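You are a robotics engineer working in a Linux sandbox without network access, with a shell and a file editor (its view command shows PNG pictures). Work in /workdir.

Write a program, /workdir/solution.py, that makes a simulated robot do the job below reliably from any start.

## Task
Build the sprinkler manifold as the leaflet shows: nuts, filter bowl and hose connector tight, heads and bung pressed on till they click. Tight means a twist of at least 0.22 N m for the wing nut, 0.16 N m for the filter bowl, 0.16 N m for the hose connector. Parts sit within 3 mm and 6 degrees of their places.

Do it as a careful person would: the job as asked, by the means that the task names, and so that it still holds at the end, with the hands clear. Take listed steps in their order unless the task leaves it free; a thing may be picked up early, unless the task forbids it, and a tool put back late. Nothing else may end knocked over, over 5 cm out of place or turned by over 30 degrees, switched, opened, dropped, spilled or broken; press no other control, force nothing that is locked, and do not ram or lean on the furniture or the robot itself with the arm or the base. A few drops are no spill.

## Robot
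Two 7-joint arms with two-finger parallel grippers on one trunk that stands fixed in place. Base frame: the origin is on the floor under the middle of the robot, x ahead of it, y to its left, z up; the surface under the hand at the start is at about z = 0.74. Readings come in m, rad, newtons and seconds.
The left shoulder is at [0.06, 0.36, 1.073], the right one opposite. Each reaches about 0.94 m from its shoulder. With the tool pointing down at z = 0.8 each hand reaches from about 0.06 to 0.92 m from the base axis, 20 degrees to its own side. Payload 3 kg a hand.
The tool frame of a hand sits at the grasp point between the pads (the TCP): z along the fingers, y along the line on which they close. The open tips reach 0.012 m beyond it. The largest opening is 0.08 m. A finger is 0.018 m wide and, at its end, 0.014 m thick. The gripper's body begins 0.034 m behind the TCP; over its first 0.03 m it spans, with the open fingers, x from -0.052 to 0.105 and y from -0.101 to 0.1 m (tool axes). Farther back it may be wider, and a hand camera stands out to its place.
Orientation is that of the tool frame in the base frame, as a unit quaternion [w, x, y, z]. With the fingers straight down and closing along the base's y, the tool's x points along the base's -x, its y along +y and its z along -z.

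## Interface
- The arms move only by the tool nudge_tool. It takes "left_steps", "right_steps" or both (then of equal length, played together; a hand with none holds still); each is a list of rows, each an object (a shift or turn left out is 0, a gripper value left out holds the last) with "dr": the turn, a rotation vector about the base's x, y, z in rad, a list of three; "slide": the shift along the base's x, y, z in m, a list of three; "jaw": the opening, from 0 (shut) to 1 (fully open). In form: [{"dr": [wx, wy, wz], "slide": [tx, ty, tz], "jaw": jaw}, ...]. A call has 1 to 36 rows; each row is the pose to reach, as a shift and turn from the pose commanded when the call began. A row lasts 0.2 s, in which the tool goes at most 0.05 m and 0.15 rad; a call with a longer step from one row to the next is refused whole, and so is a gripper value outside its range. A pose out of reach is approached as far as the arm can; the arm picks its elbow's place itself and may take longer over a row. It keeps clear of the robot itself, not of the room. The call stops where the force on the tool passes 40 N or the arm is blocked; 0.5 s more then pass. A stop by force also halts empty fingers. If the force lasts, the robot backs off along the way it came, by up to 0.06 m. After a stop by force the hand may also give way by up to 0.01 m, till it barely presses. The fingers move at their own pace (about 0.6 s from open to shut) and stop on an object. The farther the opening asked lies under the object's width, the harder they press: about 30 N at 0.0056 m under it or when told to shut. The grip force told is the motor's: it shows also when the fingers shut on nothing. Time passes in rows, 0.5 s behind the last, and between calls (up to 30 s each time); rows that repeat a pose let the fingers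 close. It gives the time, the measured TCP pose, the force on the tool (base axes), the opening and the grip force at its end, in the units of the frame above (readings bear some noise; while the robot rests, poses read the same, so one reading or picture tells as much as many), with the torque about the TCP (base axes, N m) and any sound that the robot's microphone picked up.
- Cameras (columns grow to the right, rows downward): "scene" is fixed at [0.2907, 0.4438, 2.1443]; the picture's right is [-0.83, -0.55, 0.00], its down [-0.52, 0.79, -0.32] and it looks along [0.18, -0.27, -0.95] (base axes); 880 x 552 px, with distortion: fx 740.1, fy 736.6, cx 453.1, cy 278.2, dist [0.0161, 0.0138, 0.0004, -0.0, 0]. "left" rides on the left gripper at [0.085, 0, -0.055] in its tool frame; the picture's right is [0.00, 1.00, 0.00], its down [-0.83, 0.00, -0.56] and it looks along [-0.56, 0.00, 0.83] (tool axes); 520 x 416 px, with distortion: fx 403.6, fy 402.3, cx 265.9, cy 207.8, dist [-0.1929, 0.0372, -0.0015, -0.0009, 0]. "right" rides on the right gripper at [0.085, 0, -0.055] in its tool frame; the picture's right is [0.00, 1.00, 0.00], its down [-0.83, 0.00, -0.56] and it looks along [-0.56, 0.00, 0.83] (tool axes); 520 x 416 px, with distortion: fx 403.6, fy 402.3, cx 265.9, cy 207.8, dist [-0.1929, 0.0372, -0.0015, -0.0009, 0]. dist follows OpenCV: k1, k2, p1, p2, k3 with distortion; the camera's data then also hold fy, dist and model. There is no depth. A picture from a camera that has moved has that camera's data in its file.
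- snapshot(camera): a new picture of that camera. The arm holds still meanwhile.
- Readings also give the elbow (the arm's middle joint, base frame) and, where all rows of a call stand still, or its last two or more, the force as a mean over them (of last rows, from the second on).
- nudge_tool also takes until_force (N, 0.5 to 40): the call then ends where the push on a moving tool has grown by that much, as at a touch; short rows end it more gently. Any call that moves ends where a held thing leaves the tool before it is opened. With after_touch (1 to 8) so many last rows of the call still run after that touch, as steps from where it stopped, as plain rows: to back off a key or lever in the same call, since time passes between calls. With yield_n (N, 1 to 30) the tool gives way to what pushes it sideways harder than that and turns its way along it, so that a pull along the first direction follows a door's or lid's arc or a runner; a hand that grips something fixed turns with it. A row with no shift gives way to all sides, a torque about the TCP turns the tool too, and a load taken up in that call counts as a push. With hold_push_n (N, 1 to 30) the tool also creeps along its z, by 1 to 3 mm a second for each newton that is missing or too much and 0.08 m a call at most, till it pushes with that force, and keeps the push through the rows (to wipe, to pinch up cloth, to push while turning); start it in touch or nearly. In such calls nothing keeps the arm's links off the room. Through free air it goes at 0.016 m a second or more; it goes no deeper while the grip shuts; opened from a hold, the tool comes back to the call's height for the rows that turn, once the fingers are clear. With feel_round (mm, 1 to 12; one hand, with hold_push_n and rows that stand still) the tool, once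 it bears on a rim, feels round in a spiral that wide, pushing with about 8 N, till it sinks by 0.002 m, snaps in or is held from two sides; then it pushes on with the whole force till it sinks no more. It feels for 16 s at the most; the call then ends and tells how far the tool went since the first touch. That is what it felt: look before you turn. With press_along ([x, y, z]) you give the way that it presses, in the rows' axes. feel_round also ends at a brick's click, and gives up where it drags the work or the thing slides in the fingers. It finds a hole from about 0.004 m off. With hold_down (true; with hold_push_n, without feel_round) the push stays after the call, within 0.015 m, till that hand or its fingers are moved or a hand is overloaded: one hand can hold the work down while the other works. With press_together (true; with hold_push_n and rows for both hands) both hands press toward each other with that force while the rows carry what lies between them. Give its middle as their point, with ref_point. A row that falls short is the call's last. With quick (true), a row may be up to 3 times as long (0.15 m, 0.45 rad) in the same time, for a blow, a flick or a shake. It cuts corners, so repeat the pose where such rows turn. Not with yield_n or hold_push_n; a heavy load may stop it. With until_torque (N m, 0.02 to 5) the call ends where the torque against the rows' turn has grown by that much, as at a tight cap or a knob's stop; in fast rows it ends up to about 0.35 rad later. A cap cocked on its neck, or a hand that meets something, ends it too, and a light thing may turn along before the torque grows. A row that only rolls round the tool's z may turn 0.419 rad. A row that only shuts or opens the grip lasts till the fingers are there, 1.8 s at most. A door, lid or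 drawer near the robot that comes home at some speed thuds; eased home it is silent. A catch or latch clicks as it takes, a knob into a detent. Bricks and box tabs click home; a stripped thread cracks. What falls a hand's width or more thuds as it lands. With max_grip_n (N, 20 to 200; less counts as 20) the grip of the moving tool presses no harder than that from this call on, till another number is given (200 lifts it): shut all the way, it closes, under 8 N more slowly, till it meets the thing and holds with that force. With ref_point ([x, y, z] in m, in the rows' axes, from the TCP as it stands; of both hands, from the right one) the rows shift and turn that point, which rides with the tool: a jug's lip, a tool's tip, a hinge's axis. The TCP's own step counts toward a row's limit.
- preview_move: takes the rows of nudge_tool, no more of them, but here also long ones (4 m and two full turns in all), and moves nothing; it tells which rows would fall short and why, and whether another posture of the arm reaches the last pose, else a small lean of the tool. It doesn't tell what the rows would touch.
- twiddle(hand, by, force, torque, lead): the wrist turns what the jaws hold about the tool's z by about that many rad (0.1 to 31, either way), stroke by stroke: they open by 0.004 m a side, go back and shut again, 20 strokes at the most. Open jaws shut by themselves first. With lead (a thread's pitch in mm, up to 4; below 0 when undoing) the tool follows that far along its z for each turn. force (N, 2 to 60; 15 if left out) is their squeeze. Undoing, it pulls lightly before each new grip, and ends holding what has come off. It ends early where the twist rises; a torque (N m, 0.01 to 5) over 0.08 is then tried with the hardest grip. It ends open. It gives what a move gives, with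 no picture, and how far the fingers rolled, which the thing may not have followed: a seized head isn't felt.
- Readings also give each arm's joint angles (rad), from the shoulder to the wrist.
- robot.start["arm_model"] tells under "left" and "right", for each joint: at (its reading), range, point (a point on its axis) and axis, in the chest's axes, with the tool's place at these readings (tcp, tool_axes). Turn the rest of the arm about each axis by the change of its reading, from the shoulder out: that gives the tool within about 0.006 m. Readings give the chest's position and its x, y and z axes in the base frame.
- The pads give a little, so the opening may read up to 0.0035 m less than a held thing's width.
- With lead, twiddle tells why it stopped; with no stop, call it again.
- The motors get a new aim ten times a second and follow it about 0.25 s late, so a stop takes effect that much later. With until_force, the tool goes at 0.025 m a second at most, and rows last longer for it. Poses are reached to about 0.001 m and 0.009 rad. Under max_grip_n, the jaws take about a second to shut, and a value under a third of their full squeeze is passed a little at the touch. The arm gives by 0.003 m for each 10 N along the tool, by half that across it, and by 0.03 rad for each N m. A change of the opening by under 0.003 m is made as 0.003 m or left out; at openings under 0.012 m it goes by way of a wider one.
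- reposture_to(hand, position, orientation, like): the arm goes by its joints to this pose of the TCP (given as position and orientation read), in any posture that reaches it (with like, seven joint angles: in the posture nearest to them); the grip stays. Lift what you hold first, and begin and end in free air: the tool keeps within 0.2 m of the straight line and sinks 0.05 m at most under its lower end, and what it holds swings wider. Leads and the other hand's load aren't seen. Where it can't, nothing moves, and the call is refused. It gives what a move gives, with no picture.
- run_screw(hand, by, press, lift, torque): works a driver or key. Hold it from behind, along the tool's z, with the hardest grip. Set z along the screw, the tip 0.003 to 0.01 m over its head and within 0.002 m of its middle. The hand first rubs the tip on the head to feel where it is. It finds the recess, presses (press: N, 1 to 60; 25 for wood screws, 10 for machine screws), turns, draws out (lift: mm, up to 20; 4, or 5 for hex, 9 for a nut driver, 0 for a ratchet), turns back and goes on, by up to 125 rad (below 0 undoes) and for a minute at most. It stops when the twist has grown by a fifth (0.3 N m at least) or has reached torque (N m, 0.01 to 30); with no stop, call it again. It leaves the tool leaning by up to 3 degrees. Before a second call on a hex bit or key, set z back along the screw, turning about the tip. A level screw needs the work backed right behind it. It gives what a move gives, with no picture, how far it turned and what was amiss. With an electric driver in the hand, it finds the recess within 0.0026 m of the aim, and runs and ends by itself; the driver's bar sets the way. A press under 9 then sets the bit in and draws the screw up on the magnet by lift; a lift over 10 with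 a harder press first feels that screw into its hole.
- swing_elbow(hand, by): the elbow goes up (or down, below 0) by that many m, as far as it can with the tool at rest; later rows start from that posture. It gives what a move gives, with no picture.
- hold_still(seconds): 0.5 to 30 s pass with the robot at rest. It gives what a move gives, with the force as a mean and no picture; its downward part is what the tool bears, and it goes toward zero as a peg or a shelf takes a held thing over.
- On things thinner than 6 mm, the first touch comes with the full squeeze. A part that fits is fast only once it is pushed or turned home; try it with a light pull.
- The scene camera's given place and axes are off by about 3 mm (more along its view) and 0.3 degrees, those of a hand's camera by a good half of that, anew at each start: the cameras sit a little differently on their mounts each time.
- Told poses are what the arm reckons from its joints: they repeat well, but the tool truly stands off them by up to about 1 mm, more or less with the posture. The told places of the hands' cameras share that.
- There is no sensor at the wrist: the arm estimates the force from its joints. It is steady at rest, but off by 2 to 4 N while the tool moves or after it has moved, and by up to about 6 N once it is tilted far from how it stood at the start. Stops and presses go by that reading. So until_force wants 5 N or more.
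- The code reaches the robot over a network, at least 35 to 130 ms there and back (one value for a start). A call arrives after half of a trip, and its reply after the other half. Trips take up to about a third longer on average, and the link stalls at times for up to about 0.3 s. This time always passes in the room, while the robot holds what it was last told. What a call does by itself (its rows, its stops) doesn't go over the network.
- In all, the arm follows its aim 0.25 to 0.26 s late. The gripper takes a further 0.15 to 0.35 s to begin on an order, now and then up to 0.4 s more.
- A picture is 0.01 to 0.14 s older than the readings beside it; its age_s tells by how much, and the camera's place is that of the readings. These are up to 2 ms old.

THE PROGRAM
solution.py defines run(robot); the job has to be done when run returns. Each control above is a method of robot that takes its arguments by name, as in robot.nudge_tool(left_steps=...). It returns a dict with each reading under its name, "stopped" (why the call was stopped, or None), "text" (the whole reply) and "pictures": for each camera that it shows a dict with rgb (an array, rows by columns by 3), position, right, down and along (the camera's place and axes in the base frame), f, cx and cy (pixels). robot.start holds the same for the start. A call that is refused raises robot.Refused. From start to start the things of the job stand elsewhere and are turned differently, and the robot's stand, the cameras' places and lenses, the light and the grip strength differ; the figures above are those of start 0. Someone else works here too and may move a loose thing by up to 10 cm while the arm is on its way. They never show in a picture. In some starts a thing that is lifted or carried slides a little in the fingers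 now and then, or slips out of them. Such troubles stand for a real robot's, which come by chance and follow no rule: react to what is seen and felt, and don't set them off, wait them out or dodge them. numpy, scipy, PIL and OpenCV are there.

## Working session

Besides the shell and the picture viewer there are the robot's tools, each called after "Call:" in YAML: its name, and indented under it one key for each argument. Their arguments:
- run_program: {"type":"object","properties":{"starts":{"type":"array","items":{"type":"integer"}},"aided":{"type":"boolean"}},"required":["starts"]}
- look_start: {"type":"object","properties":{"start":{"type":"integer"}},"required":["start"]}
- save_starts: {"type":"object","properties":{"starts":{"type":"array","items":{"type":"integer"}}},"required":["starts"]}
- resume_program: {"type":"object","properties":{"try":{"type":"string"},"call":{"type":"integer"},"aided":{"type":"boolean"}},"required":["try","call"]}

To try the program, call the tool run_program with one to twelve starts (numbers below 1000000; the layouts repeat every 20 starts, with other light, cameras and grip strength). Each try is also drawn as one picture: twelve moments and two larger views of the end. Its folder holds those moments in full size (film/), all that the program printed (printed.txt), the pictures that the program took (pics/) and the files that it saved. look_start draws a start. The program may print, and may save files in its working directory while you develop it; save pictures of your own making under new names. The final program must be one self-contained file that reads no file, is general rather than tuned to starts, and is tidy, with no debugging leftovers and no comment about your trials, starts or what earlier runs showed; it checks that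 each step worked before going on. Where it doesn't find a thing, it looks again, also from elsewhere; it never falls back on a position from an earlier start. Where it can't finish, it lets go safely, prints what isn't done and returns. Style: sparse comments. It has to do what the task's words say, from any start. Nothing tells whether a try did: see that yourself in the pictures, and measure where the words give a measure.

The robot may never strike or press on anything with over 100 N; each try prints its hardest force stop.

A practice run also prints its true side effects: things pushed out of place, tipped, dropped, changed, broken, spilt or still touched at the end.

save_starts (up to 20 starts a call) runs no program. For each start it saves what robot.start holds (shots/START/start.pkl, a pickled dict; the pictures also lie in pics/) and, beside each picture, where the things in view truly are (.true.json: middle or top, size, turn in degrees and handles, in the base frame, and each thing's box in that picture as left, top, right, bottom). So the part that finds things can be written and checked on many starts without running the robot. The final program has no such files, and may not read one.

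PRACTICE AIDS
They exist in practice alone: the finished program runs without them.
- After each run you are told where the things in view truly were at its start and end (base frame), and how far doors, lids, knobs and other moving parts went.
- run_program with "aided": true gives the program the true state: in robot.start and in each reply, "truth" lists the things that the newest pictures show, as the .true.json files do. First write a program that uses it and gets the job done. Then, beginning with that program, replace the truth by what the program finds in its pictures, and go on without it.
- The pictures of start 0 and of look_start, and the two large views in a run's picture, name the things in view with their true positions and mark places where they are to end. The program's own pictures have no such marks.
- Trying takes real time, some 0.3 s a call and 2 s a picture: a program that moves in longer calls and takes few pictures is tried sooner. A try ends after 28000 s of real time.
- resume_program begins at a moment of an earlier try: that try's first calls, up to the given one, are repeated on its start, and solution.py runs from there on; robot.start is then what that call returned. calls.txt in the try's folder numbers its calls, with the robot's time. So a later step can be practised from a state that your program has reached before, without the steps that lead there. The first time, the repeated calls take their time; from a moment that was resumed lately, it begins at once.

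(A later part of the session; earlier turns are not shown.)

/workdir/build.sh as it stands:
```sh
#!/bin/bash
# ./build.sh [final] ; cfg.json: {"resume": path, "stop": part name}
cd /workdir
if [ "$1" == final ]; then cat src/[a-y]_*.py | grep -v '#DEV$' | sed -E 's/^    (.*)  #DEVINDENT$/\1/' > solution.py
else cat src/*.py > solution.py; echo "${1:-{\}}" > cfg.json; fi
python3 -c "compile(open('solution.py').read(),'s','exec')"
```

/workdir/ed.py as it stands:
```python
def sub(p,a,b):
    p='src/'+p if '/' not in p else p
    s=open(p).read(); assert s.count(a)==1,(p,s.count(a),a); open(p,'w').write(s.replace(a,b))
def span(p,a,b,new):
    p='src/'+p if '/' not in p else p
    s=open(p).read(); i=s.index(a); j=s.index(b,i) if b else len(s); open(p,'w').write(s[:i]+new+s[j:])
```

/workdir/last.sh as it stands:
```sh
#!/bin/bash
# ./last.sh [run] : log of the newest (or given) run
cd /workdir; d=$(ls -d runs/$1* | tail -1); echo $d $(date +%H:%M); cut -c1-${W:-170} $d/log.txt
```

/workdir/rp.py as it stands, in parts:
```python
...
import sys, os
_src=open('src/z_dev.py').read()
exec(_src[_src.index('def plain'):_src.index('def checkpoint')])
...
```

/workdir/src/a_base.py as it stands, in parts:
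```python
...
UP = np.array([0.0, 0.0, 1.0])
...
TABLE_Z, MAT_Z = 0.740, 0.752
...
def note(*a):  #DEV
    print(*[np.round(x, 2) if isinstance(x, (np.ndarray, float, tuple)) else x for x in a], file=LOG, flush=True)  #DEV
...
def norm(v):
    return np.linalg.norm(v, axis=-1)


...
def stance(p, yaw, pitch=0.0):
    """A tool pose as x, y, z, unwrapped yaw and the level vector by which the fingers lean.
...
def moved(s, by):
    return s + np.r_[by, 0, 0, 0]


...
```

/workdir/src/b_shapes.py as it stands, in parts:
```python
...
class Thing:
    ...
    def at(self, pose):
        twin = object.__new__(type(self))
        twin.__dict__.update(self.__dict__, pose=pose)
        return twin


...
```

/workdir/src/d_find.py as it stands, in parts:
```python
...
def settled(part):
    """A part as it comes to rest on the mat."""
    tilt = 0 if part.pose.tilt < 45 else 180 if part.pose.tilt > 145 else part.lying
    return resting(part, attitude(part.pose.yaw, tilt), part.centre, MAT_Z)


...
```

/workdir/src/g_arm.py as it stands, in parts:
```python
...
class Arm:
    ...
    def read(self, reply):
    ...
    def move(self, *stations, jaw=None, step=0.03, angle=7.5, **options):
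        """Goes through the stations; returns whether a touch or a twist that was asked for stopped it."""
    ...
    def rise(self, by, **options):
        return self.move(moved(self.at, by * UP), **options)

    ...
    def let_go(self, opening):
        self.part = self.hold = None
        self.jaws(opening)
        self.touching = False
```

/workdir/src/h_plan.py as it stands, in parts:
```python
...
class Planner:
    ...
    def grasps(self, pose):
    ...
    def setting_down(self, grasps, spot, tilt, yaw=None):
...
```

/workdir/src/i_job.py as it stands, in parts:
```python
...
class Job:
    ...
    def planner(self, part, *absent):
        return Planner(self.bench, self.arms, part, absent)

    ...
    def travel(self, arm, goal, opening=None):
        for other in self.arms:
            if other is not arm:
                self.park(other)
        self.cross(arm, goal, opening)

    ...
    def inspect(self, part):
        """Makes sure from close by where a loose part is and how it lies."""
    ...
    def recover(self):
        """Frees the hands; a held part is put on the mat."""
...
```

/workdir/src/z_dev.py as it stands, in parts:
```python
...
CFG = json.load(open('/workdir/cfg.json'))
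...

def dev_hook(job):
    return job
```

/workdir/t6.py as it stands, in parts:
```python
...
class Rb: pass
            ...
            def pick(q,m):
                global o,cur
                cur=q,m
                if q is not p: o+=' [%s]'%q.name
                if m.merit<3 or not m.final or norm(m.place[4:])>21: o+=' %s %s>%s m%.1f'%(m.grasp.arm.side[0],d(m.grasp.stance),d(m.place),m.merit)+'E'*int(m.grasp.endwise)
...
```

View /workdir/v/a.png

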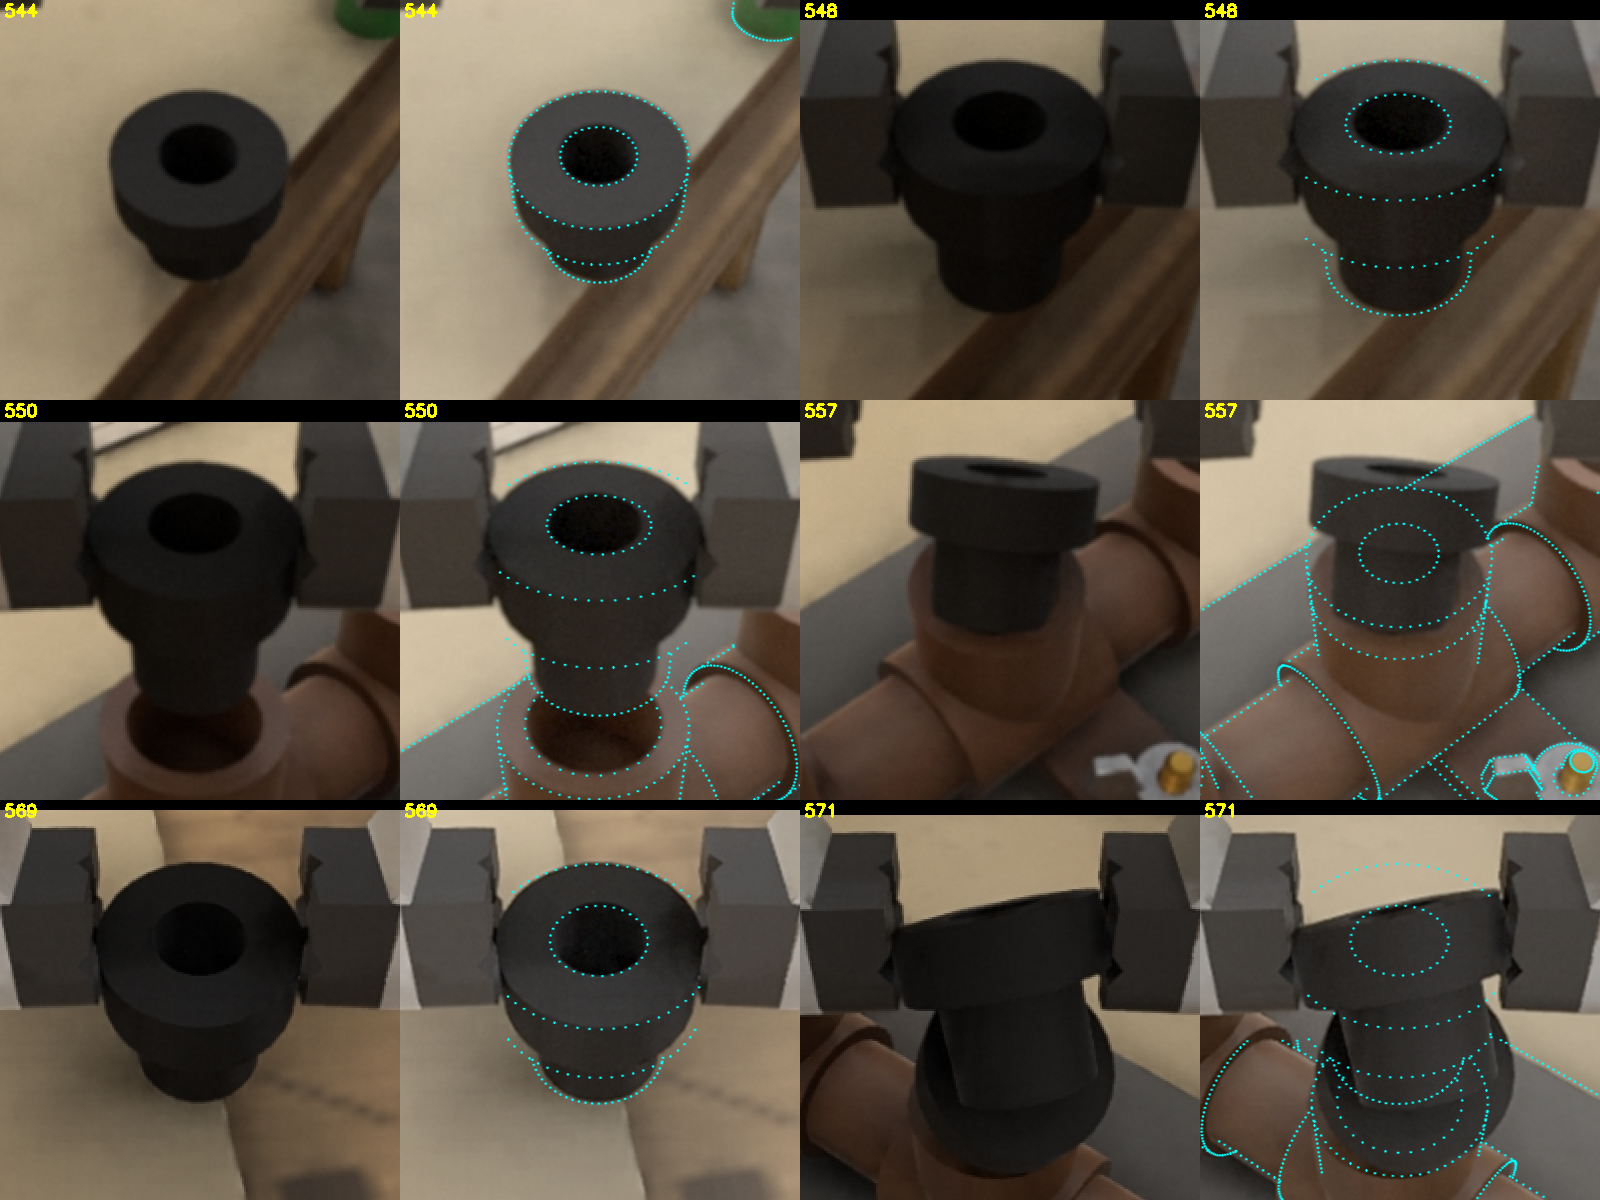

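```bash
cd /workdir && ./py - <<'EOF'
from ed import *
sub('z_dev.py',"def dev_hook(job):\n","""def dev_hook(job):
    if CFG.get('exp'):
        exec(compile(open('/workdir/' + CFG['exp']).read(), 'exp', 'exec'), globals())
        if not experiment(job):
            for p in job.bench.parts: p.done = True
""")
EOF
cat > x3.py <<'EOF'
def experiment(job):
    B=job.bench; p=B.parts[1]
    for k in range(10):
        try:
            job.inspect(p)
            note('STATE',round(p.pose.tilt),round(np.degrees(np.arcsin(p.pose.R[2,1]))))
            P=job.planner(p)
            if p.pose.tilt<1:
                m=P.setting_down([g for g in P.grasps(p.pose) if g.width>0.02],B.frame([-0.06,-0.14,0]),90)
            else:
                G=[g for g in P.grasps(p.pose) if norm(g.stance[4:])<1 and g.arm.side=='left']
                m=P.setting_down(G,B.frame([-0.06,-0.13,0]),90,B.frame.yaw-90+(k%3-1)*10)
            job.pick(p,m); arm=m.grasp.arm
            job.travel(arm, moved(m.place, 0.01 * UP))
            arm.move(moved(m.place, -0.008 * UP), step=0.0015, until_force=6)
            if k%3==0: arm.rise(0.0015)
            note('release',k%3==0,(p.at(arm.pose*arm.hold).bottom-MAT_Z)*1000)
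            p.pose=settled(p.at(arm.pose*arm.hold)).pose
            arm.let_go(0.04); arm.rise(0.04)
        except Trouble as t:
            note('!!',t); job.recover()
EOF
./build.sh '{"exp":"x3.py","resume":"/workdir/runs/027_start3/cp_47.pkl"}'
```

```text
(no output)
```

Call:
resume_program:
  try: "027_start3"
  call: 47

```text
start 3: the program crashed; ended at 111 s after 5 calls; force stops 0; side effects: none; picture: runs/032_start3/film.png
truly, at the start (base frame, m): manifold pipe middle [0.5, 0.001, 0.775], turned -95.0 degrees; rubber grommet middle [0.45, -0.403, 0.763], turned -4.0 degrees; long riser middle [0.655, -0.308, 0.818], turned -95.0 degrees; rubber grommet middle [0.427, -0.283, 0.763], turned -141.0 degrees; short riser middle [0.609, -0.33, 0.792], turned -18.0 degrees; rubber grommet middle [0.519, -0.45, 0.763], turned -9.0 degrees; medium riser middle [0.661, -0.249, 0.808], turned -95.0 degrees; filter screen middle [0.604, 0.317, 0.779], turned 92.0 degrees; wing nut middle [0.568, 0.244, 0.759], turned -169.0 degrees; wing nut middle [0.484, 0.299, 0.759], turned 69.0 degrees; red sprinkler head middle [0.595, -0.376, 0.765], turned 173.0 degrees; green sprinkler head middle [0.423, -0.357, 0.765], turned -102.0 degrees; blue sprinkler head middle [0.701, -0.443, 0.765], turned -123.0 degrees; filter bowl middle [0.698, 0.404, 0.773], turned -138.0 degrees; hose connector middle [0.527, 0.364, 0.768], turned 47.0 degrees; flushing bung middle [0.538, 0.202, 0.765], turned -119.0 degrees
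truly, at the end (base frame, m): manifold pipe middle [0.635, -0.011, 0.8], turned -95.0 degrees; rubber grommet middle [0.45, -0.403, 0.763], turned -4.0 degrees; long riser middle [0.655, -0.308, 0.818], turned -95.0 degrees; rubber grommet middle [0.427, -0.283, 0.763], turned -141.0 degrees; short riser middle [0.609, -0.33, 0.792], turned -18.0 degrees; rubber grommet middle [0.519, -0.45, 0.763], turned -9.0 degrees; medium riser middle [0.661, -0.249, 0.808], turned -95.0 degrees; filter screen middle [0.604, 0.317, 0.779], turned 92.0 degrees; wing nut middle [0.568, 0.244, 0.759], turned -169.0 degrees; wing nut middle [0.484, 0.299, 0.759], turned 69.0 degrees; red sprinkler head middle [0.595, -0.376, 0.765], turned 173.0 degrees; green sprinkler head middle [0.423, -0.357, 0.765], turned -102.0 degrees; blue sprinkler head middle [0.701, -0.443, 0.765], turned -123.0 degrees; filter bowl middle [0.698, 0.404, 0.773], turned -138.0 degrees; hose connector middle [0.527, 0.364, 0.768], turned 47.0 degrees; flushing bung middle [0.538, 0.202, 0.765], turned -119.0 degrees
Traceback (most recent call last):
  File "solution.py", line 1781, in run
    job = dev_hook(job)  #DEV
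  File "solution.py", line 1872, in dev_hook
    if not experiment(job):
           ~~~~~~~~~~^^^^^
  File "exp", line 13, in experiment
  File "solution.py", line 1441, in pick
    grasp, arm, bench = move.grasp, move.grasp.arm, self.bench
                        ^^^^^^^^^^
AttributeError: 'NoneType' object has no attribute 'grasp'
```

```bash
cd /workdir && ./last.sh | grep -v -e hover -e move | head -70
```

```text
runs/032_start3 22:30
[50][52] inspect left wing nut [(0.75, 90, -20, [-295.0, -191.0, 7.0])]
STATE 90 0
```

```bash
cd /workdir && ls && wc -l src/* && cat build.sh ed.py last.sh && cat cfg.json && ls runs
```

```text
build.sh
c1.py
cal.pkl
cfg.json
dev.py
e1.py
e2.py
e3.py
ed.py
last.sh
lib0.py
mont.py
old
pics
py
rp.py
runs
shots
show.py
solution.py
src
start0
t1.py
t10.py
t2.py
t3.py
t4.py
t5.py
t6.py
t7.py
t8.py
t9.py
v
vis.py
x0.py
x1.py
x2.py
x3.py
  136 src/a_base.py
  202 src/b_shapes.py
  184 src/c_sight.py
  166 src/d_find.py
  126 src/e_bench.py
   59 src/f_room.py
  133 src/g_arm.py
  282 src/h_plan.py
  507 src/i_job.py
   79 src/z_dev.py
 1874 total
#!/bin/bash
# ./build.sh [final] ; cfg.json: {"resume": path, "stop": part name}
cd /workdir
if [ "$1" == final ]; then cat src/[a-y]_*.py | grep -v '#DEV$' | sed -E 's/^    (.*)  #DEVINDENT$/\1/' > solution.py
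else cat src/*.py > solution.py; echo "${1:-{\}}" > cfg.json; fi
python3 -c "compile(open('solution.py').read(),'s','exec')"
def sub(p,a,b):
    p='src/'+p if '/' not in p else p
    s=open(p).read(); assert s.count(a)==1,(p,s.count(a),a); open(p,'w').write(s.replace(a,b))
def span(p,a,b,new):
    p='src/'+p if '/' not in p else p
    s=open(p).read(); i=s.index(a); j=s.index(b,i) if b else len(s); open(p,'w').write(s[:i]+new+s[j:])
#!/bin/bash
# ./last.sh [run] : log of the newest (or given) run
cd /workdir; d=$(ls -d runs/$1* | tail -1); echo $d $(date +%H:%M); cut -c1-${W:-170} $d/log.txt
{"exp":"x3.py","resume":"/workdir/runs/027_start3/cp_47.pkl"}
003_start3
004_start3
005_start3
006_start20
006_start29
007_start20
007_start29
008_start21
008_start22
008_start24
008_start25
008_start27
008_start31
008_start32
008_start35
008_start37
008_start38
009_start3
010_start3
011_start3
012_start3
013_start3
014_start3
015_start3
016_start3
017_start3
018_start3
019_start3
020_start3
021_start3
022_start3
023_start3
024_start3
025_start3
026_start3
027_start3
028_start3
029_start3
030_start3
031_start3
032_start3
```

```bash
cd /workdir && cat src/a_base.py src/b_shapes.py
```

```text
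"""Builds the sprinkler manifold in the order of its leaflet."""
from dataclasses import dataclass, replace
from functools import cached_property, partial
from itertools import combinations, islice

import cv2
import numpy as np
from scipy.ndimage import gaussian_filter1d
from scipy.spatial import ConvexHull
from scipy.spatial.transform import Rotation

MM = 0.001
UP = np.array([0.0, 0.0, 1.0])
DOWNWARD = np.diag([-1.0, 1.0, -1.0])
TABLE_Z, MAT_Z = 0.740, 0.752
CAMERA_AT = np.array([0.085, 0.0, -0.055])
CAMERA_ALONG = np.array([-0.56, 0.0, 0.83])
FORK_GAP, FORK_HEIGHT = 9.5 * MM, 11.5 * MM


class Trouble(Exception):
    """A step did not work out."""


def note(*a):  #DEV
    print(*[np.round(x, 2) if isinstance(x, (np.ndarray, float, tuple)) else x for x in a], file=LOG, flush=True)  #DEV
LOG = None  #DEV
np.set_printoptions(suppress=True, linewidth=250)  #DEV
# ---------------------------------------------------------------- geometry (metres and degrees)

def turn(vector):
    return Rotation.from_rotvec(vector).as_matrix()


def rotvec(matrix):
    return Rotation.from_matrix(matrix).as_rotvec()


def norm(v):
    return np.linalg.norm(v, axis=-1)


def unit(v):
    return v / np.maximum(norm(v), 1e-12)[..., None]


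def wrap(degrees, period=360.0):
    return (degrees + period / 2) % period - period / 2


def heading(v):
    return np.degrees(np.arctan2(v[..., 1], v[..., 0]))


def level(yaw):
    yaw = np.radians(yaw)
    return np.stack([np.cos(yaw), np.sin(yaw), 0 * yaw], -1)


def about_z(yaw):
    return turn(np.multiply.outer(np.radians(yaw), UP))


def attitude(yaw, tilt):
    """Axes whose z is tilted toward the yaw and whose y stays level."""
    return about_z(yaw) @ turn([0, np.radians(tilt), 0])


class Pose:
    def __init__(self, p=(0.0, 0.0, 0.0), R=np.eye(3)):
        self.p, self.R = np.array(p, float), np.array(R, float)

    def __call__(self, points):
        return np.asarray(points, float) @ self.R.T + self.p

    def __mul__(self, other):
        return Pose(self(other.p), self.R @ other.R)

    def inverse(self):
        return Pose(-self.p @ self.R, self.R.T)

    def shifted(self, by):
        return Pose(self.p + by, self.R)

    @property
    def axis(self):
        return self.R[:, 2]

    @property
    def yaw(self):
        return heading(self.R[:, 1]) - 90

    @property
    def tilt(self):
        return np.degrees(np.arccos(np.clip(self.R[2, 2], -1, 1)))


def stance(p, yaw, pitch=0.0):
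    """A tool pose as x, y, z, unwrapped yaw and the level vector by which the fingers lean.

    A positive pitch points the fingers along the yaw and lowers the camera.
    """
    yaw, pitch = np.broadcast_arrays(np.array(yaw, float), pitch)
    lean = level(yaw)[..., :2] * pitch[..., None]
    return np.concatenate([np.broadcast_to(p, yaw.shape + (3,)), yaw[..., None], lean], -1)


def tool_axes(s):
    return turn(np.radians(np.stack([s[..., 5], -s[..., 4], 0 * s[..., 3]], -1))) @ about_z(s[..., 3]) @ DOWNWARD


def tool_pose(s):
    return Pose(s[:3], tool_axes(s))


def moved(s, by):
    return s + np.r_[by, 0, 0, 0]


def reaching(point, pad, yaw, pitch):
    """Stances that bring a point of the tool to a point of the room."""
    s = stance(point, yaw, pitch)
    s[..., :3] -= tool_axes(s) @ pad
    return s


def between(stations, step, angle):
    """Stances from the first station (left out) through the others."""
    path = []
    for a, b in zip(stations, stations[1:]):
        way = b - a
        count = int(np.ceil(max(norm(way[:3]) / step, (abs(way[3]) + norm(way[4:])) / angle, 1e-6)))
        path += [a + way * k / count for k in range(1, count + 1)]


# ---------------------------------------------------------------- shapes (drawn in mm)

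def ring(radius, z, x=0.0, y=0.0, count=32):
    a = (np.arange(count) + 0.5) * 2 * np.pi / count
    return np.column_stack([x + radius * np.cos(a), y + radius * np.sin(a), np.full(count, float(z))])


def drum(radius, bottom, top, *more, x=0.0, y=0.0):
    return np.vstack([ring(r, z, x, y) for r, z in ((radius, bottom), (radius, top), *more)])


def barrel(radius, left, right, height):
    return drum(radius, left, right)[:, [2, 1, 0]] + [0, 0, height]


def brick(xs, ys, zs):
    return np.array([(x, y, z) for x in xs for y in ys for z in zs], float)


def thinned(points, cell):
    return points[np.unique((points / cell).round(), axis=0, return_index=True)[1]]


class Shape:
    """A union of convex pieces; marks are level circles drawn on them, such as bores."""

    def __init__(self, *pieces, marks=(), step=1.5 * MM):
        self.pieces = [np.array(piece, float) * MM for piece in pieces]
        self.marks, self.step = marks, step
        self.hulls = [ConvexHull(piece) for piece in self.pieces]
        self.planes = [np.unique(hull.equations.round(7), axis=0) for hull in self.hulls]
        self.corners = np.vstack(self.pieces)
        self.middle = (self.corners.min(0) + self.corners.max(0)) / 2
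        self.radius = norm(self.corners - self.middle).max()
        self.height = self.corners[:, 2].max()

    @cached_property
    def edges(self):
        """Points on the edges, each with its direction and the normals of its two faces."""
        edges = []
        for hull in self.hulls:
            normals = hull.equations[:, :3]
            for i, (corners, others) in enumerate(zip(hull.simplices, hull.neighbors)):
                for k, j in enumerate(others):
                    if j > i and normals[i] @ normals[j] < 0.9999:
                        a, b = hull.points[np.delete(corners, k)]
                        count, way = int(np.ceil(norm(b - a) / self.step)), unit(b - a)
                        edges += [(a + (b - a) * (n + 0.5) / count, way, normals[i], normals[j]) for n in range(count)]
        for mark, facing in self.marks:
            for a, b in zip(mark * MM, np.roll(mark, 1, 0) * MM):
                edges.append(((a + b) / 2, unit(b - a), facing * UP, facing * UP))
        edges = np.array(edges)
        depth = np.min([(edges[:, 0] @ e[:, :3].T + e[:, 3]).max(1) for e in self.planes], 0)
        return edges[depth > -0.3 * MM]

    @cached_property
    def skin(self):
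        points = []
        for hull in self.hulls:
            for a, b, c in hull.points[hull.simplices]:
                count = int(max(norm(b - a), norm(c - a), norm(c - b)) / (3 * self.step)) + 1
                m, n = np.triu_indices(count + 1)
                points.append(a + (np.outer(m, b - a) + np.outer(count - n, c - a)) / count)
        return np.vstack([thinned(np.vstack(points), 3 * self.step), thinned(self.corners, 2 * MM)])

    def outline(self, eye):
        """Points and directions of the edges that face the eye."""
        view = eye - self.edges[:, 0]
        first, second = ((view * self.edges[:, k]).sum(1) > 0 for k in (2, 3))
        cosine = (self.edges[:, 2] * self.edges[:, 3]).sum(1)
        crease = (cosine < 0.75) | (cosine > 0.99995)
        return self.edges[(first != second) | (crease & first), :2].transpose(1, 0, 2)

    def hides(self, points, eye, margin):
        hidden = np.zeros(len(points), bool)
        way = eye - points
        near = norm(np.cross(self.middle - points, unit(way))) < self.radius + abs(margin)
        if near.any():
            for e in self.planes:
                gap, slope = points[near] @ e[:, :3].T + e[:, 3] - margin, way[near] @ e[:, :3].T
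                cross = -gap / np.where(np.abs(slope) < 1e-9, 1e-9, slope)
                enter = np.where(slope < -1e-9, cross, 0).max(1).clip(0)
                hidden[near] |= enter < np.where(slope < -1e-9, 1, cross).min(1).clip(None, 1)
        return hidden


PORTS = dict(connector=-138, filter=-80, long=-20, short=35, medium=90, bung=140)
RISERS = dict(short=(80, "green"), medium=(100, "blue"), long=(120, "red"))
PORT_TOP, SLAB_TOP, STUD_TOP, LUG_TOP = 46, 25, 47, 6
STUD_X, STUD_Y, LUG_Y = 46, -35.7, -36
WING = [(6, 2.7), (12.2, 4.8), (16.9, 12.6), (15.8, 19), (9.9, 19), (6, 9.5)]

STUD = Shape(drum(2.9, -8, 15, (2.1, 16)), step=0.5 * MM)
SLAB = Shape(brick((-169.7, 169.7), (-54.7, 54.7), (0, SLAB_TOP - 1.4)),
             *(STUD.corners / MM + (x, STUD_Y, SLAB_TOP + LUG_TOP) for x in (-STUD_X, STUD_X)))
PIPE = Shape(barrel(12.5, -150, 150, 16),
             *(barrel(15.5, x - 17.5, x + 17.5, 16) for x in PORTS.values()),
             *(drum(14.5, 15, PORT_TOP, x=x) for name, x in PORTS.items() if name != "filter"),
             drum(23, 31, 35.6, x=PORTS["filter"]), drum(16.6, 25, PORT_TOP, x=PORTS["filter"]),
             *(brick((x - 12, x + 12), (-48, 0), (0, LUG_TOP)) for x in (-STUD_X, STUD_X)),
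             marks=[(ring(12.3 if name == "filter" else 10.3, PORT_TOP, x), 1) for name, x in PORTS.items()]
             + [(ring(3.6, LUG_TOP, x, LUG_Y, 16), 1) for x in (-STUD_X, STUD_X)])
NUT = Shape(drum(7.3, 0, 9.5), *([(x, s * y, z) for y, z in WING for x in (-1.5, 1.5)] for s in (-1, 1)),
            marks=[(ring(3.5, 0, count=16), -1), (ring(3.5, 9.5, count=16), 1)], step=MM)
SCREEN = Shape(drum(11.8, 0, 53, (10.8, 54)))
BOWL = Shape(drum(21, 0, 60, (17, 64)), marks=[(ring(17.3, 0), -1)])
CONNECTOR = Shape(drum(10, 0, 14), drum(16, 13, 26), drum(8, 25, 44, (6.5, 48)))
BUNG = Shape(drum(10, 0, 14), drum(14.5, 13, 24.5, (13, 26)))
GROMMET = Shape(drum(10, 0, 14), drum(14.5, 13, 23), marks=[(ring(6.2, 23), 1), (ring(6.2, 0), -1)])
HEAD = Shape(drum(8.5, 0, 14), drum(13, 13, 22, (4, 26)), marks=[(ring(4.6, 0), -1)])
BLOCK = Shape(brick((-85, 85), (-25, 25), (0, 24)))

# These three are drawn round the slab's middle.
MAT = Shape(brick((-450, 450), (-202, 386), (-12, 0)))
TABLE = Shape(brick((-750, 750), (-222, 500), (-40, -12)))
LEAFLET = Shape([(x, y, z) for x in (-214, 214) for y, z in ((166, 0), (316, 274), (330, 0))])

FINGER = Shape(brick((-9, 9), (0, 14.5), (-6, 12)),
               np.vstack([brick((-9, 9), (6, 14.5), (6,)), brick((-10.5, 10.5), (11, 25.5), (-22, -34))]))
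HAND = Shape(np.vstack([brick((-21, 21), (-102, 102), (-34,)), brick((-32, 32), (-102, 102), (-95,))]),
             brick((-53, -28), (-18, 18), (-46, -82)),
             brick((-13, 13), (-13, 13), (-13, 13)) @ turn([0, -0.594, 0]).T + [92, 0, -65],
             np.vstack([brick((22, 32), (-6, 6), (-88,)), brick((85, 95), (-6, 6), (-60,)), [(85, 0, -75)]]),
             drum(46, -95, -160), step=2 * MM)


def riser_shape(length):
    return Shape(drum(5.75, 0, 19), drum(12, 18, 26), drum(6.75, 25, length - 9), drum(4.4, length - 10, length))


class Thing:
    def __init__(self, name, shape, pose=None, colour=None):
        self.name, self.shape, self.pose, self.colour = name, shape, pose, colour

    @property
    def centre(self):
        return self.pose(self.shape.middle)

    @property
    def bottom(self):
        return self.pose(self.shape.corners)[:, 2].min()

    def at(self, pose):
        twin = object.__new__(type(self))
        twin.__dict__.update(self.__dict__, pose=pose)
        return twin


class Part(Thing):
    """A loose part. Lengths are given in mm.

    seat: its foot's place on the pipe; rim: the height of what it goes into or over.
    grip, side_grip: the height on its axis and the width at which it is taken standing and lying.
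    rise: how far the fingers may reach below the grip; lying: its tilt on its side.
    slack: the tilt from which it rights itself; pitch: the most that the hand may lean to mount it.
    push: the force that takes it home.
    """

    def __init__(self, name, shape, colour, seat, rim, grip, rise=9, side_grip=None, lying=90, slack=0,
                 pitch=32, push=0):
        super().__init__(name, shape, None, colour)
        self.seat, self.rim, self.rise = np.array(seat) * MM, rim * MM, rise * MM
        self.grip, self.side_grip = np.array(grip) * MM, np.array(side_grip or grip) * MM
        self.lying, self.slack, self.pitch, self.push = lying, slack, pitch, push
        self.round = shape not in (NUT, PIPE)
        self.handle = Pose([PORTS["long"] * MM, 0, 0], about_z(90)) if shape is PIPE else Pose()
        self.mounted = self.clicked = self.done = False

    @property
    def toppled(self):
        """Whether this is a wing nut that has rolled onto one wing."""
        return self.shape is NUT and abs(self.pose.R[2, 1]) > 0.15


def parts_in_order():
    def port(name, z):
        return PORTS[name], 0, z

    parts = [Part("pipe", PIPE, "brown", (0, 0, 0), STUD_TOP - SLAB_TOP, (39.5, 29), rise=6.5)]
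    parts += [Part(f"{side} wing nut", NUT, "pale", (x, STUD_Y, LUG_TOP), STUD_TOP - SLAB_TOP, (14.5, 33),
                   rise=7.5, slack=32)
              for side, x in (("left", -STUD_X), ("right", STUD_X))]
    parts += [Part("filter screen", SCREEN, "yellow", port("filter", 36), PORT_TOP, (45, 23.5), slack=8),
              Part("filter bowl", BOWL, "black", port("filter", 36), PORT_TOP, (50, 42), side_grip=(45, 42), slack=12),
              Part("bung", BUNG, "pale", port("bung", 32.4), PORT_TOP, (20, 28), rise=5.5, slack=12, push=34),
              Part("hose connector", CONNECTOR, "orange", port("connector", 32), PORT_TOP, (38, 16),
                   side_grip=(19.5, 31), slack=10)]
    parts += [Part(f"{name} riser's grommet", GROMMET, "black", port(name, 33), PORT_TOP, (19, 29), rise=4.5,
                   lying=79, slack=12, push=28) for name in RISERS]
    parts += [Part(f"{name} riser", riser_shape(length), "pale", port(name, 37), 56, (length - 24, 13.5),
                   lying=90 + np.degrees(5.25 / (length - 35)), pitch=56, push=30)
              for name, (length, _) in RISERS.items()]
    parts += [Part(f"{colour} head", HEAD, colour, port(name, length + 28), length + 37, (17.5, 25),
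                   lying=75, slack=10, pitch=48, push=32) for name, (length, colour) in RISERS.items()]
    return parts


def fingers(tool, opening):
    return [Thing("finger", FINGER, tool * Pose([0, side * opening / 2, 0], about_z(90 - 90 * side)))
            for side in (1, -1)]
```

```bash
cd /workdir && cat src/c_sight.py
```

```text
# ---------------------------------------------------------------- pictures and model fits

def twisted(pose, twist, pivot):
    R = turn(twist[3:])
    return Pose(R @ (pose.p - pivot) + pivot + twist[:3], R @ pose.R)


def freedom(slide=(0, 0, 0), spin=(0, 0, 0), axes=np.eye(3)):
    """Rows of twists, each as large as its motion is uncertain (mm and degrees)."""
    rows = np.kron(np.eye(2), axes.T) * np.r_[np.array(slide) * MM, np.radians(spin)][:, None]
    return rows[norm(rows) > 0]


def covered(points, eye, things, margin):
    hidden = np.zeros(len(points), bool)
    for thing in things:
        back = thing.pose.inverse()
        hidden |= thing.shape.hides(back(points), back(eye), margin)
    return hidden


class Shot:
    def __init__(self, picture, mount=Pose(), blinds=()):
        axes = np.column_stack([picture[key] for key in ("right", "down", "along")])
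        self.told = Pose(picture["position"], Rotation.from_matrix(axes).as_matrix())
        self.pose = self.told * mount
        self.K = np.array([[picture["f"], 0, picture["cx"]], [0, picture["fy"], picture["cy"]], [0, 0, 1]])
        self.dist = np.array(picture["dist"], float)
        self.rgb = np.ascontiguousarray(picture["rgb"])
        self.size = self.rgb.shape[1::-1]
        self.blinds = list(blinds)
        soft = cv2.GaussianBlur(np.sqrt(self.rgb.astype(np.float32) + 4), (0, 0), 0.7)
        self.slopes = [cv2.Scharr(soft, -1, dx, 1 - dx) / 32 for dx in (1, 0)]
        self.bench, self.colours = None, {}

    def project(self, points):
        local = self.pose.inverse()(points)
        xy = local[..., :2] / np.maximum(local[..., 2:], 0.005)
        xy = xy / np.maximum(1, norm(xy)[..., None] / 1.3)
        x, y = xy[..., 0], xy[..., 1]
        k1, k2, p1, p2, k3 = self.dist
        r = x * x + y * y
        gain = 1 + r * (k1 + r * (k2 + r * k3))
        bent = [x * gain + 2 * p1 * x * y + p2 * (r + 2 * x * x), y * gain + p1 * (r + 2 * y * y) + 2 * p2 * x * y]
        return np.stack(bent, -1) * np.diag(self.K)[:2] + self.K[:2, 2]

    def rays(self, pixels):
        xy = cv2.undistortPoints(np.array(pixels, float).reshape(-1, 1, 2), self.K, self.dist)[:, 0]
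        return (np.c_[xy, np.ones(len(xy))] @ self.pose.R.T).reshape(np.shape(pixels)[:-1] + (3,))

    def ground(self, pixels, z):
        rays = self.rays(pixels)
        return self.pose.p + rays * (z - self.pose.p[2]) / np.minimum(rays[..., 2:], -0.01)

    def inside(self, pixels, border=2):
        return ((pixels >= border) & (pixels < np.array(self.size) - 1 - border)).all(-1)

    def faces(self, thing):
        corners = thing.pose(thing.shape.corners[::3])
        return self.inside(self.project(corners)).any() and self.pose.inverse()(corners)[:, 2].min() > 0.02

    def clear(self, points, things):
        return ~(covered(points, self.pose.p, things, -0.3 * MM) | covered(points, self.pose.p, self.blinds, MM))

    def shows(self, thing, others):
        """The share of a thing's visible surface that has its colour, and the share of its front that is visible."""
        points = thing.pose(thing.shape.skin)
        points = points[~covered(points, self.pose.p, [thing], -0.3 * MM)]
        pixels = self.project(points)
        keep = self.inside(pixels) & self.clear(points, others)
        columns, rows = pixels[keep].round().astype(int).T
        inner = cv2.erode(self.draw([thing]).astype(np.uint8), np.ones((3, 3)))[rows, columns] > 0
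        return self.colours[thing.colour][rows, columns][inner].sum() / max(1, inner.sum()), keep.mean()

    def draw(self, things, grow=0, corner=0, size=None):
        mask = np.zeros((self.size if size is None else size)[::-1], np.uint8)
        for thing in things:
            pixels = (16 * (self.project(thing.pose(thing.shape.corners)) - corner)).round().astype(np.int32)
            for piece in np.split(pixels, np.cumsum([len(piece) for piece in thing.shape.pieces])[:-1]):
                cv2.fillConvexPoly(mask, cv2.convexHull(piece), 1, shift=4)
        return (cv2.dilate(mask, np.ones((2 * grow + 1,) * 2, np.uint8)) if grow else mask) > 0

    def contour(self, thing, others):
        """Visible edge points of a thing: in space, in the picture, and their normals there."""
        points, ways = thing.shape.outline(thing.pose.inverse()(self.pose.p))
        points, ways = thing.pose(points), ways @ thing.pose.R.T
        keep = self.inside(self.project(points), 3)
        points, ways = points[keep], ways[keep]
        keep = self.clear(points, [thing, *others])
        points, ways = points[keep], ways[keep]
        pixels = self.project(points)
        return points, pixels, unit(self.project(points + ways * 1e-4) - pixels)[:, ::-1] * [1, -1]

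    def edginess(self, pixels, normals, offsets):
        spots = (pixels[:, None] + normals[:, None] * offsets[:, None]).astype(np.float32)
        gx, gy = (cv2.remap(g, spots, None, cv2.INTER_CUBIC, borderMode=cv2.BORDER_CONSTANT) for g in self.slopes)
        nx, ny = normals[:, 0, None, None], normals[:, 1, None, None]
        across = norm(gx * nx + gy * ny)
        strength = across - 0.6 * norm(gx * ny - gy * nx) - 0.5 * gaussian_filter1d(across, 7, axis=1)
        return np.maximum(strength, 0)

    def shifts(self, points, normals, twists, pivot):
        """How far each twist moves each point along its normal, in pixels."""
        moves = twists[:, None, :3] + np.cross(twists[:, None, 3:], points - pivot)
        return (((self.project(points + moves * 0.01) - self.project(points)) * normals).sum(-1) / 0.01).T


def align(strength, offsets, J, before, noise=2.0):
    """The step that brings contour points onto edges, and how well they then lie there."""
    step = np.zeros(J.shape[1])
    peak = strength / (strength.max(1, keepdims=True) + 0.12)
    if offsets[-1] > 3:
        n, some = min(3, len(step) - 1), np.arange(0, len(J), len(J) // 200 + 1)
        span = np.minimum(offsets[-1] / np.maximum(np.abs(J[:, :n]).max(0), 1e-6), 4)
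        grids = [np.linspace(-1, 1, count) for count in (21, 21, 11)[:n]]
        trials = np.stack(np.meshgrid(*grids), -1).reshape(-1, n) * span
        cells = ((trials @ J[some, :n].T - offsets[0]) * 2).round().astype(int).clip(0, len(offsets) - 1)
        votes = gaussian_filter1d(peak, 2, axis=1)[some, cells].mean(1)
        step[:n] = trials[np.argmax(votes - 0.002 * ((trials + before[:n]) ** 2).sum(1))]
    for width in (2.0, 1.6, 1.3, 1.1, 1.0, 0.9, 0.8, 0.8, 0.8, 0.8):
        weights = peak ** 2 * np.exp(-0.5 * ((offsets - (J @ step)[:, None]) / width) ** 2)
        total = weights.sum(1) + 1e-9
        trust = total / (total + 0.5) / noise ** 2
        step = np.linalg.solve((J.T * trust) @ J + np.eye(len(step)), (J.T * trust) @ (weights @ offsets / total) - before)
    cells = ((J @ step - offsets[0]) * 2).round().astype(int).clip(0, len(offsets) - 1)
    found = strength[np.arange(len(J)), cells]
    return step, found / (found + 0.1)


def fit(thing, shots, twists, others=(), reach=(8, 3, 3)):
    """Moves a thing within its freedom till its edges lie on those seen; returns pose and score.

    A small thing may also swell a little, so that its size is not taken for its distance.
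    """
    pivot, total, score = thing.centre, np.zeros(len(twists)), 0.0
    pose, swell = thing.pose, 0.03 * (thing.shape.radius < 0.08)
    for pixels_off in reach:
        offsets = np.arange(-pixels_off, pixels_off + 0.1, 0.5)
        strengths, Js = [], []
        for shot in shots:
            points, pixels, normals = shot.contour(thing.at(pose), others)
            if len(points):
                outward = ((pixels - shot.project(pose(thing.shape.middle))) * normals).sum(1)
                strengths.append(shot.edginess(pixels, normals, offsets))
                Js.append(np.c_[shot.shifts(points, normals, twists, pivot), swell * outward])
        count = sum(map(len, Js))
        if count < 12:
            return thing.pose, 0.0
        step, found = align(np.vstack(strengths), offsets, np.vstack(Js), np.r_[total, 0], max(2, count ** 0.5 / 4))
        total, score = total + step[:-1], found.mean()
        pose = twisted(thing.pose, total @ twists, pivot)
    return pose, score


def calibrate(shots, things, others, mount):
    """Finds how a hand camera sits from pictures taken with the wrist turned; also moves the things."""
    lens = freedom((1.7, 1.7, 2.2), (0.17, 0.17, 0.17))
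    loose = freedom((5, 5, 0), (0, 0, 2))
    starts, pivots = [t.pose for t in things], [t.centre for t in things]
    total, scores = np.zeros(6 + 3 * len(things)), []
    total[:6] = np.r_[mount.p, rotvec(mount.R)] / np.diag(lens)
    for pixels_off in (7, 5, 3, 3, 3):
        offsets = np.arange(-pixels_off, pixels_off + 0.1, 0.5)
        strengths, Js = [], []
        for shot in shots:
            for k, thing in enumerate(things):
                points, pixels, normals = shot.contour(thing, [t for t in [*things, *others] if t is not thing])
                if len(points):
                    J = np.zeros((len(points), len(total)))
                    J[:, :6] = -shot.shifts(points, normals, lens @ np.kron(np.eye(2), shot.told.R.T), shot.told.p)
                    J[:, 6 + 3 * k:9 + 3 * k] = shot.shifts(points, normals, loose, pivots[k])
                    strengths.append(shot.edginess(pixels, normals, offsets))
                    Js.append(J)
        step, found = align(np.vstack(strengths), offsets, np.vstack(Js), total)
        scores = [part.mean() for part in np.split(found, np.cumsum([len(J) for J in Js])[:-1])]
        total = total + step
        mount = twisted(Pose(), total[:6] @ lens, np.zeros(3))
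        for shot in shots:
            shot.pose = shot.told * mount
        for k, thing in enumerate(things):
            thing.pose = twisted(starts[k], total[6 + 3 * k:9 + 3 * k] @ loose, pivots[k])
    return mount, min(scores)
```

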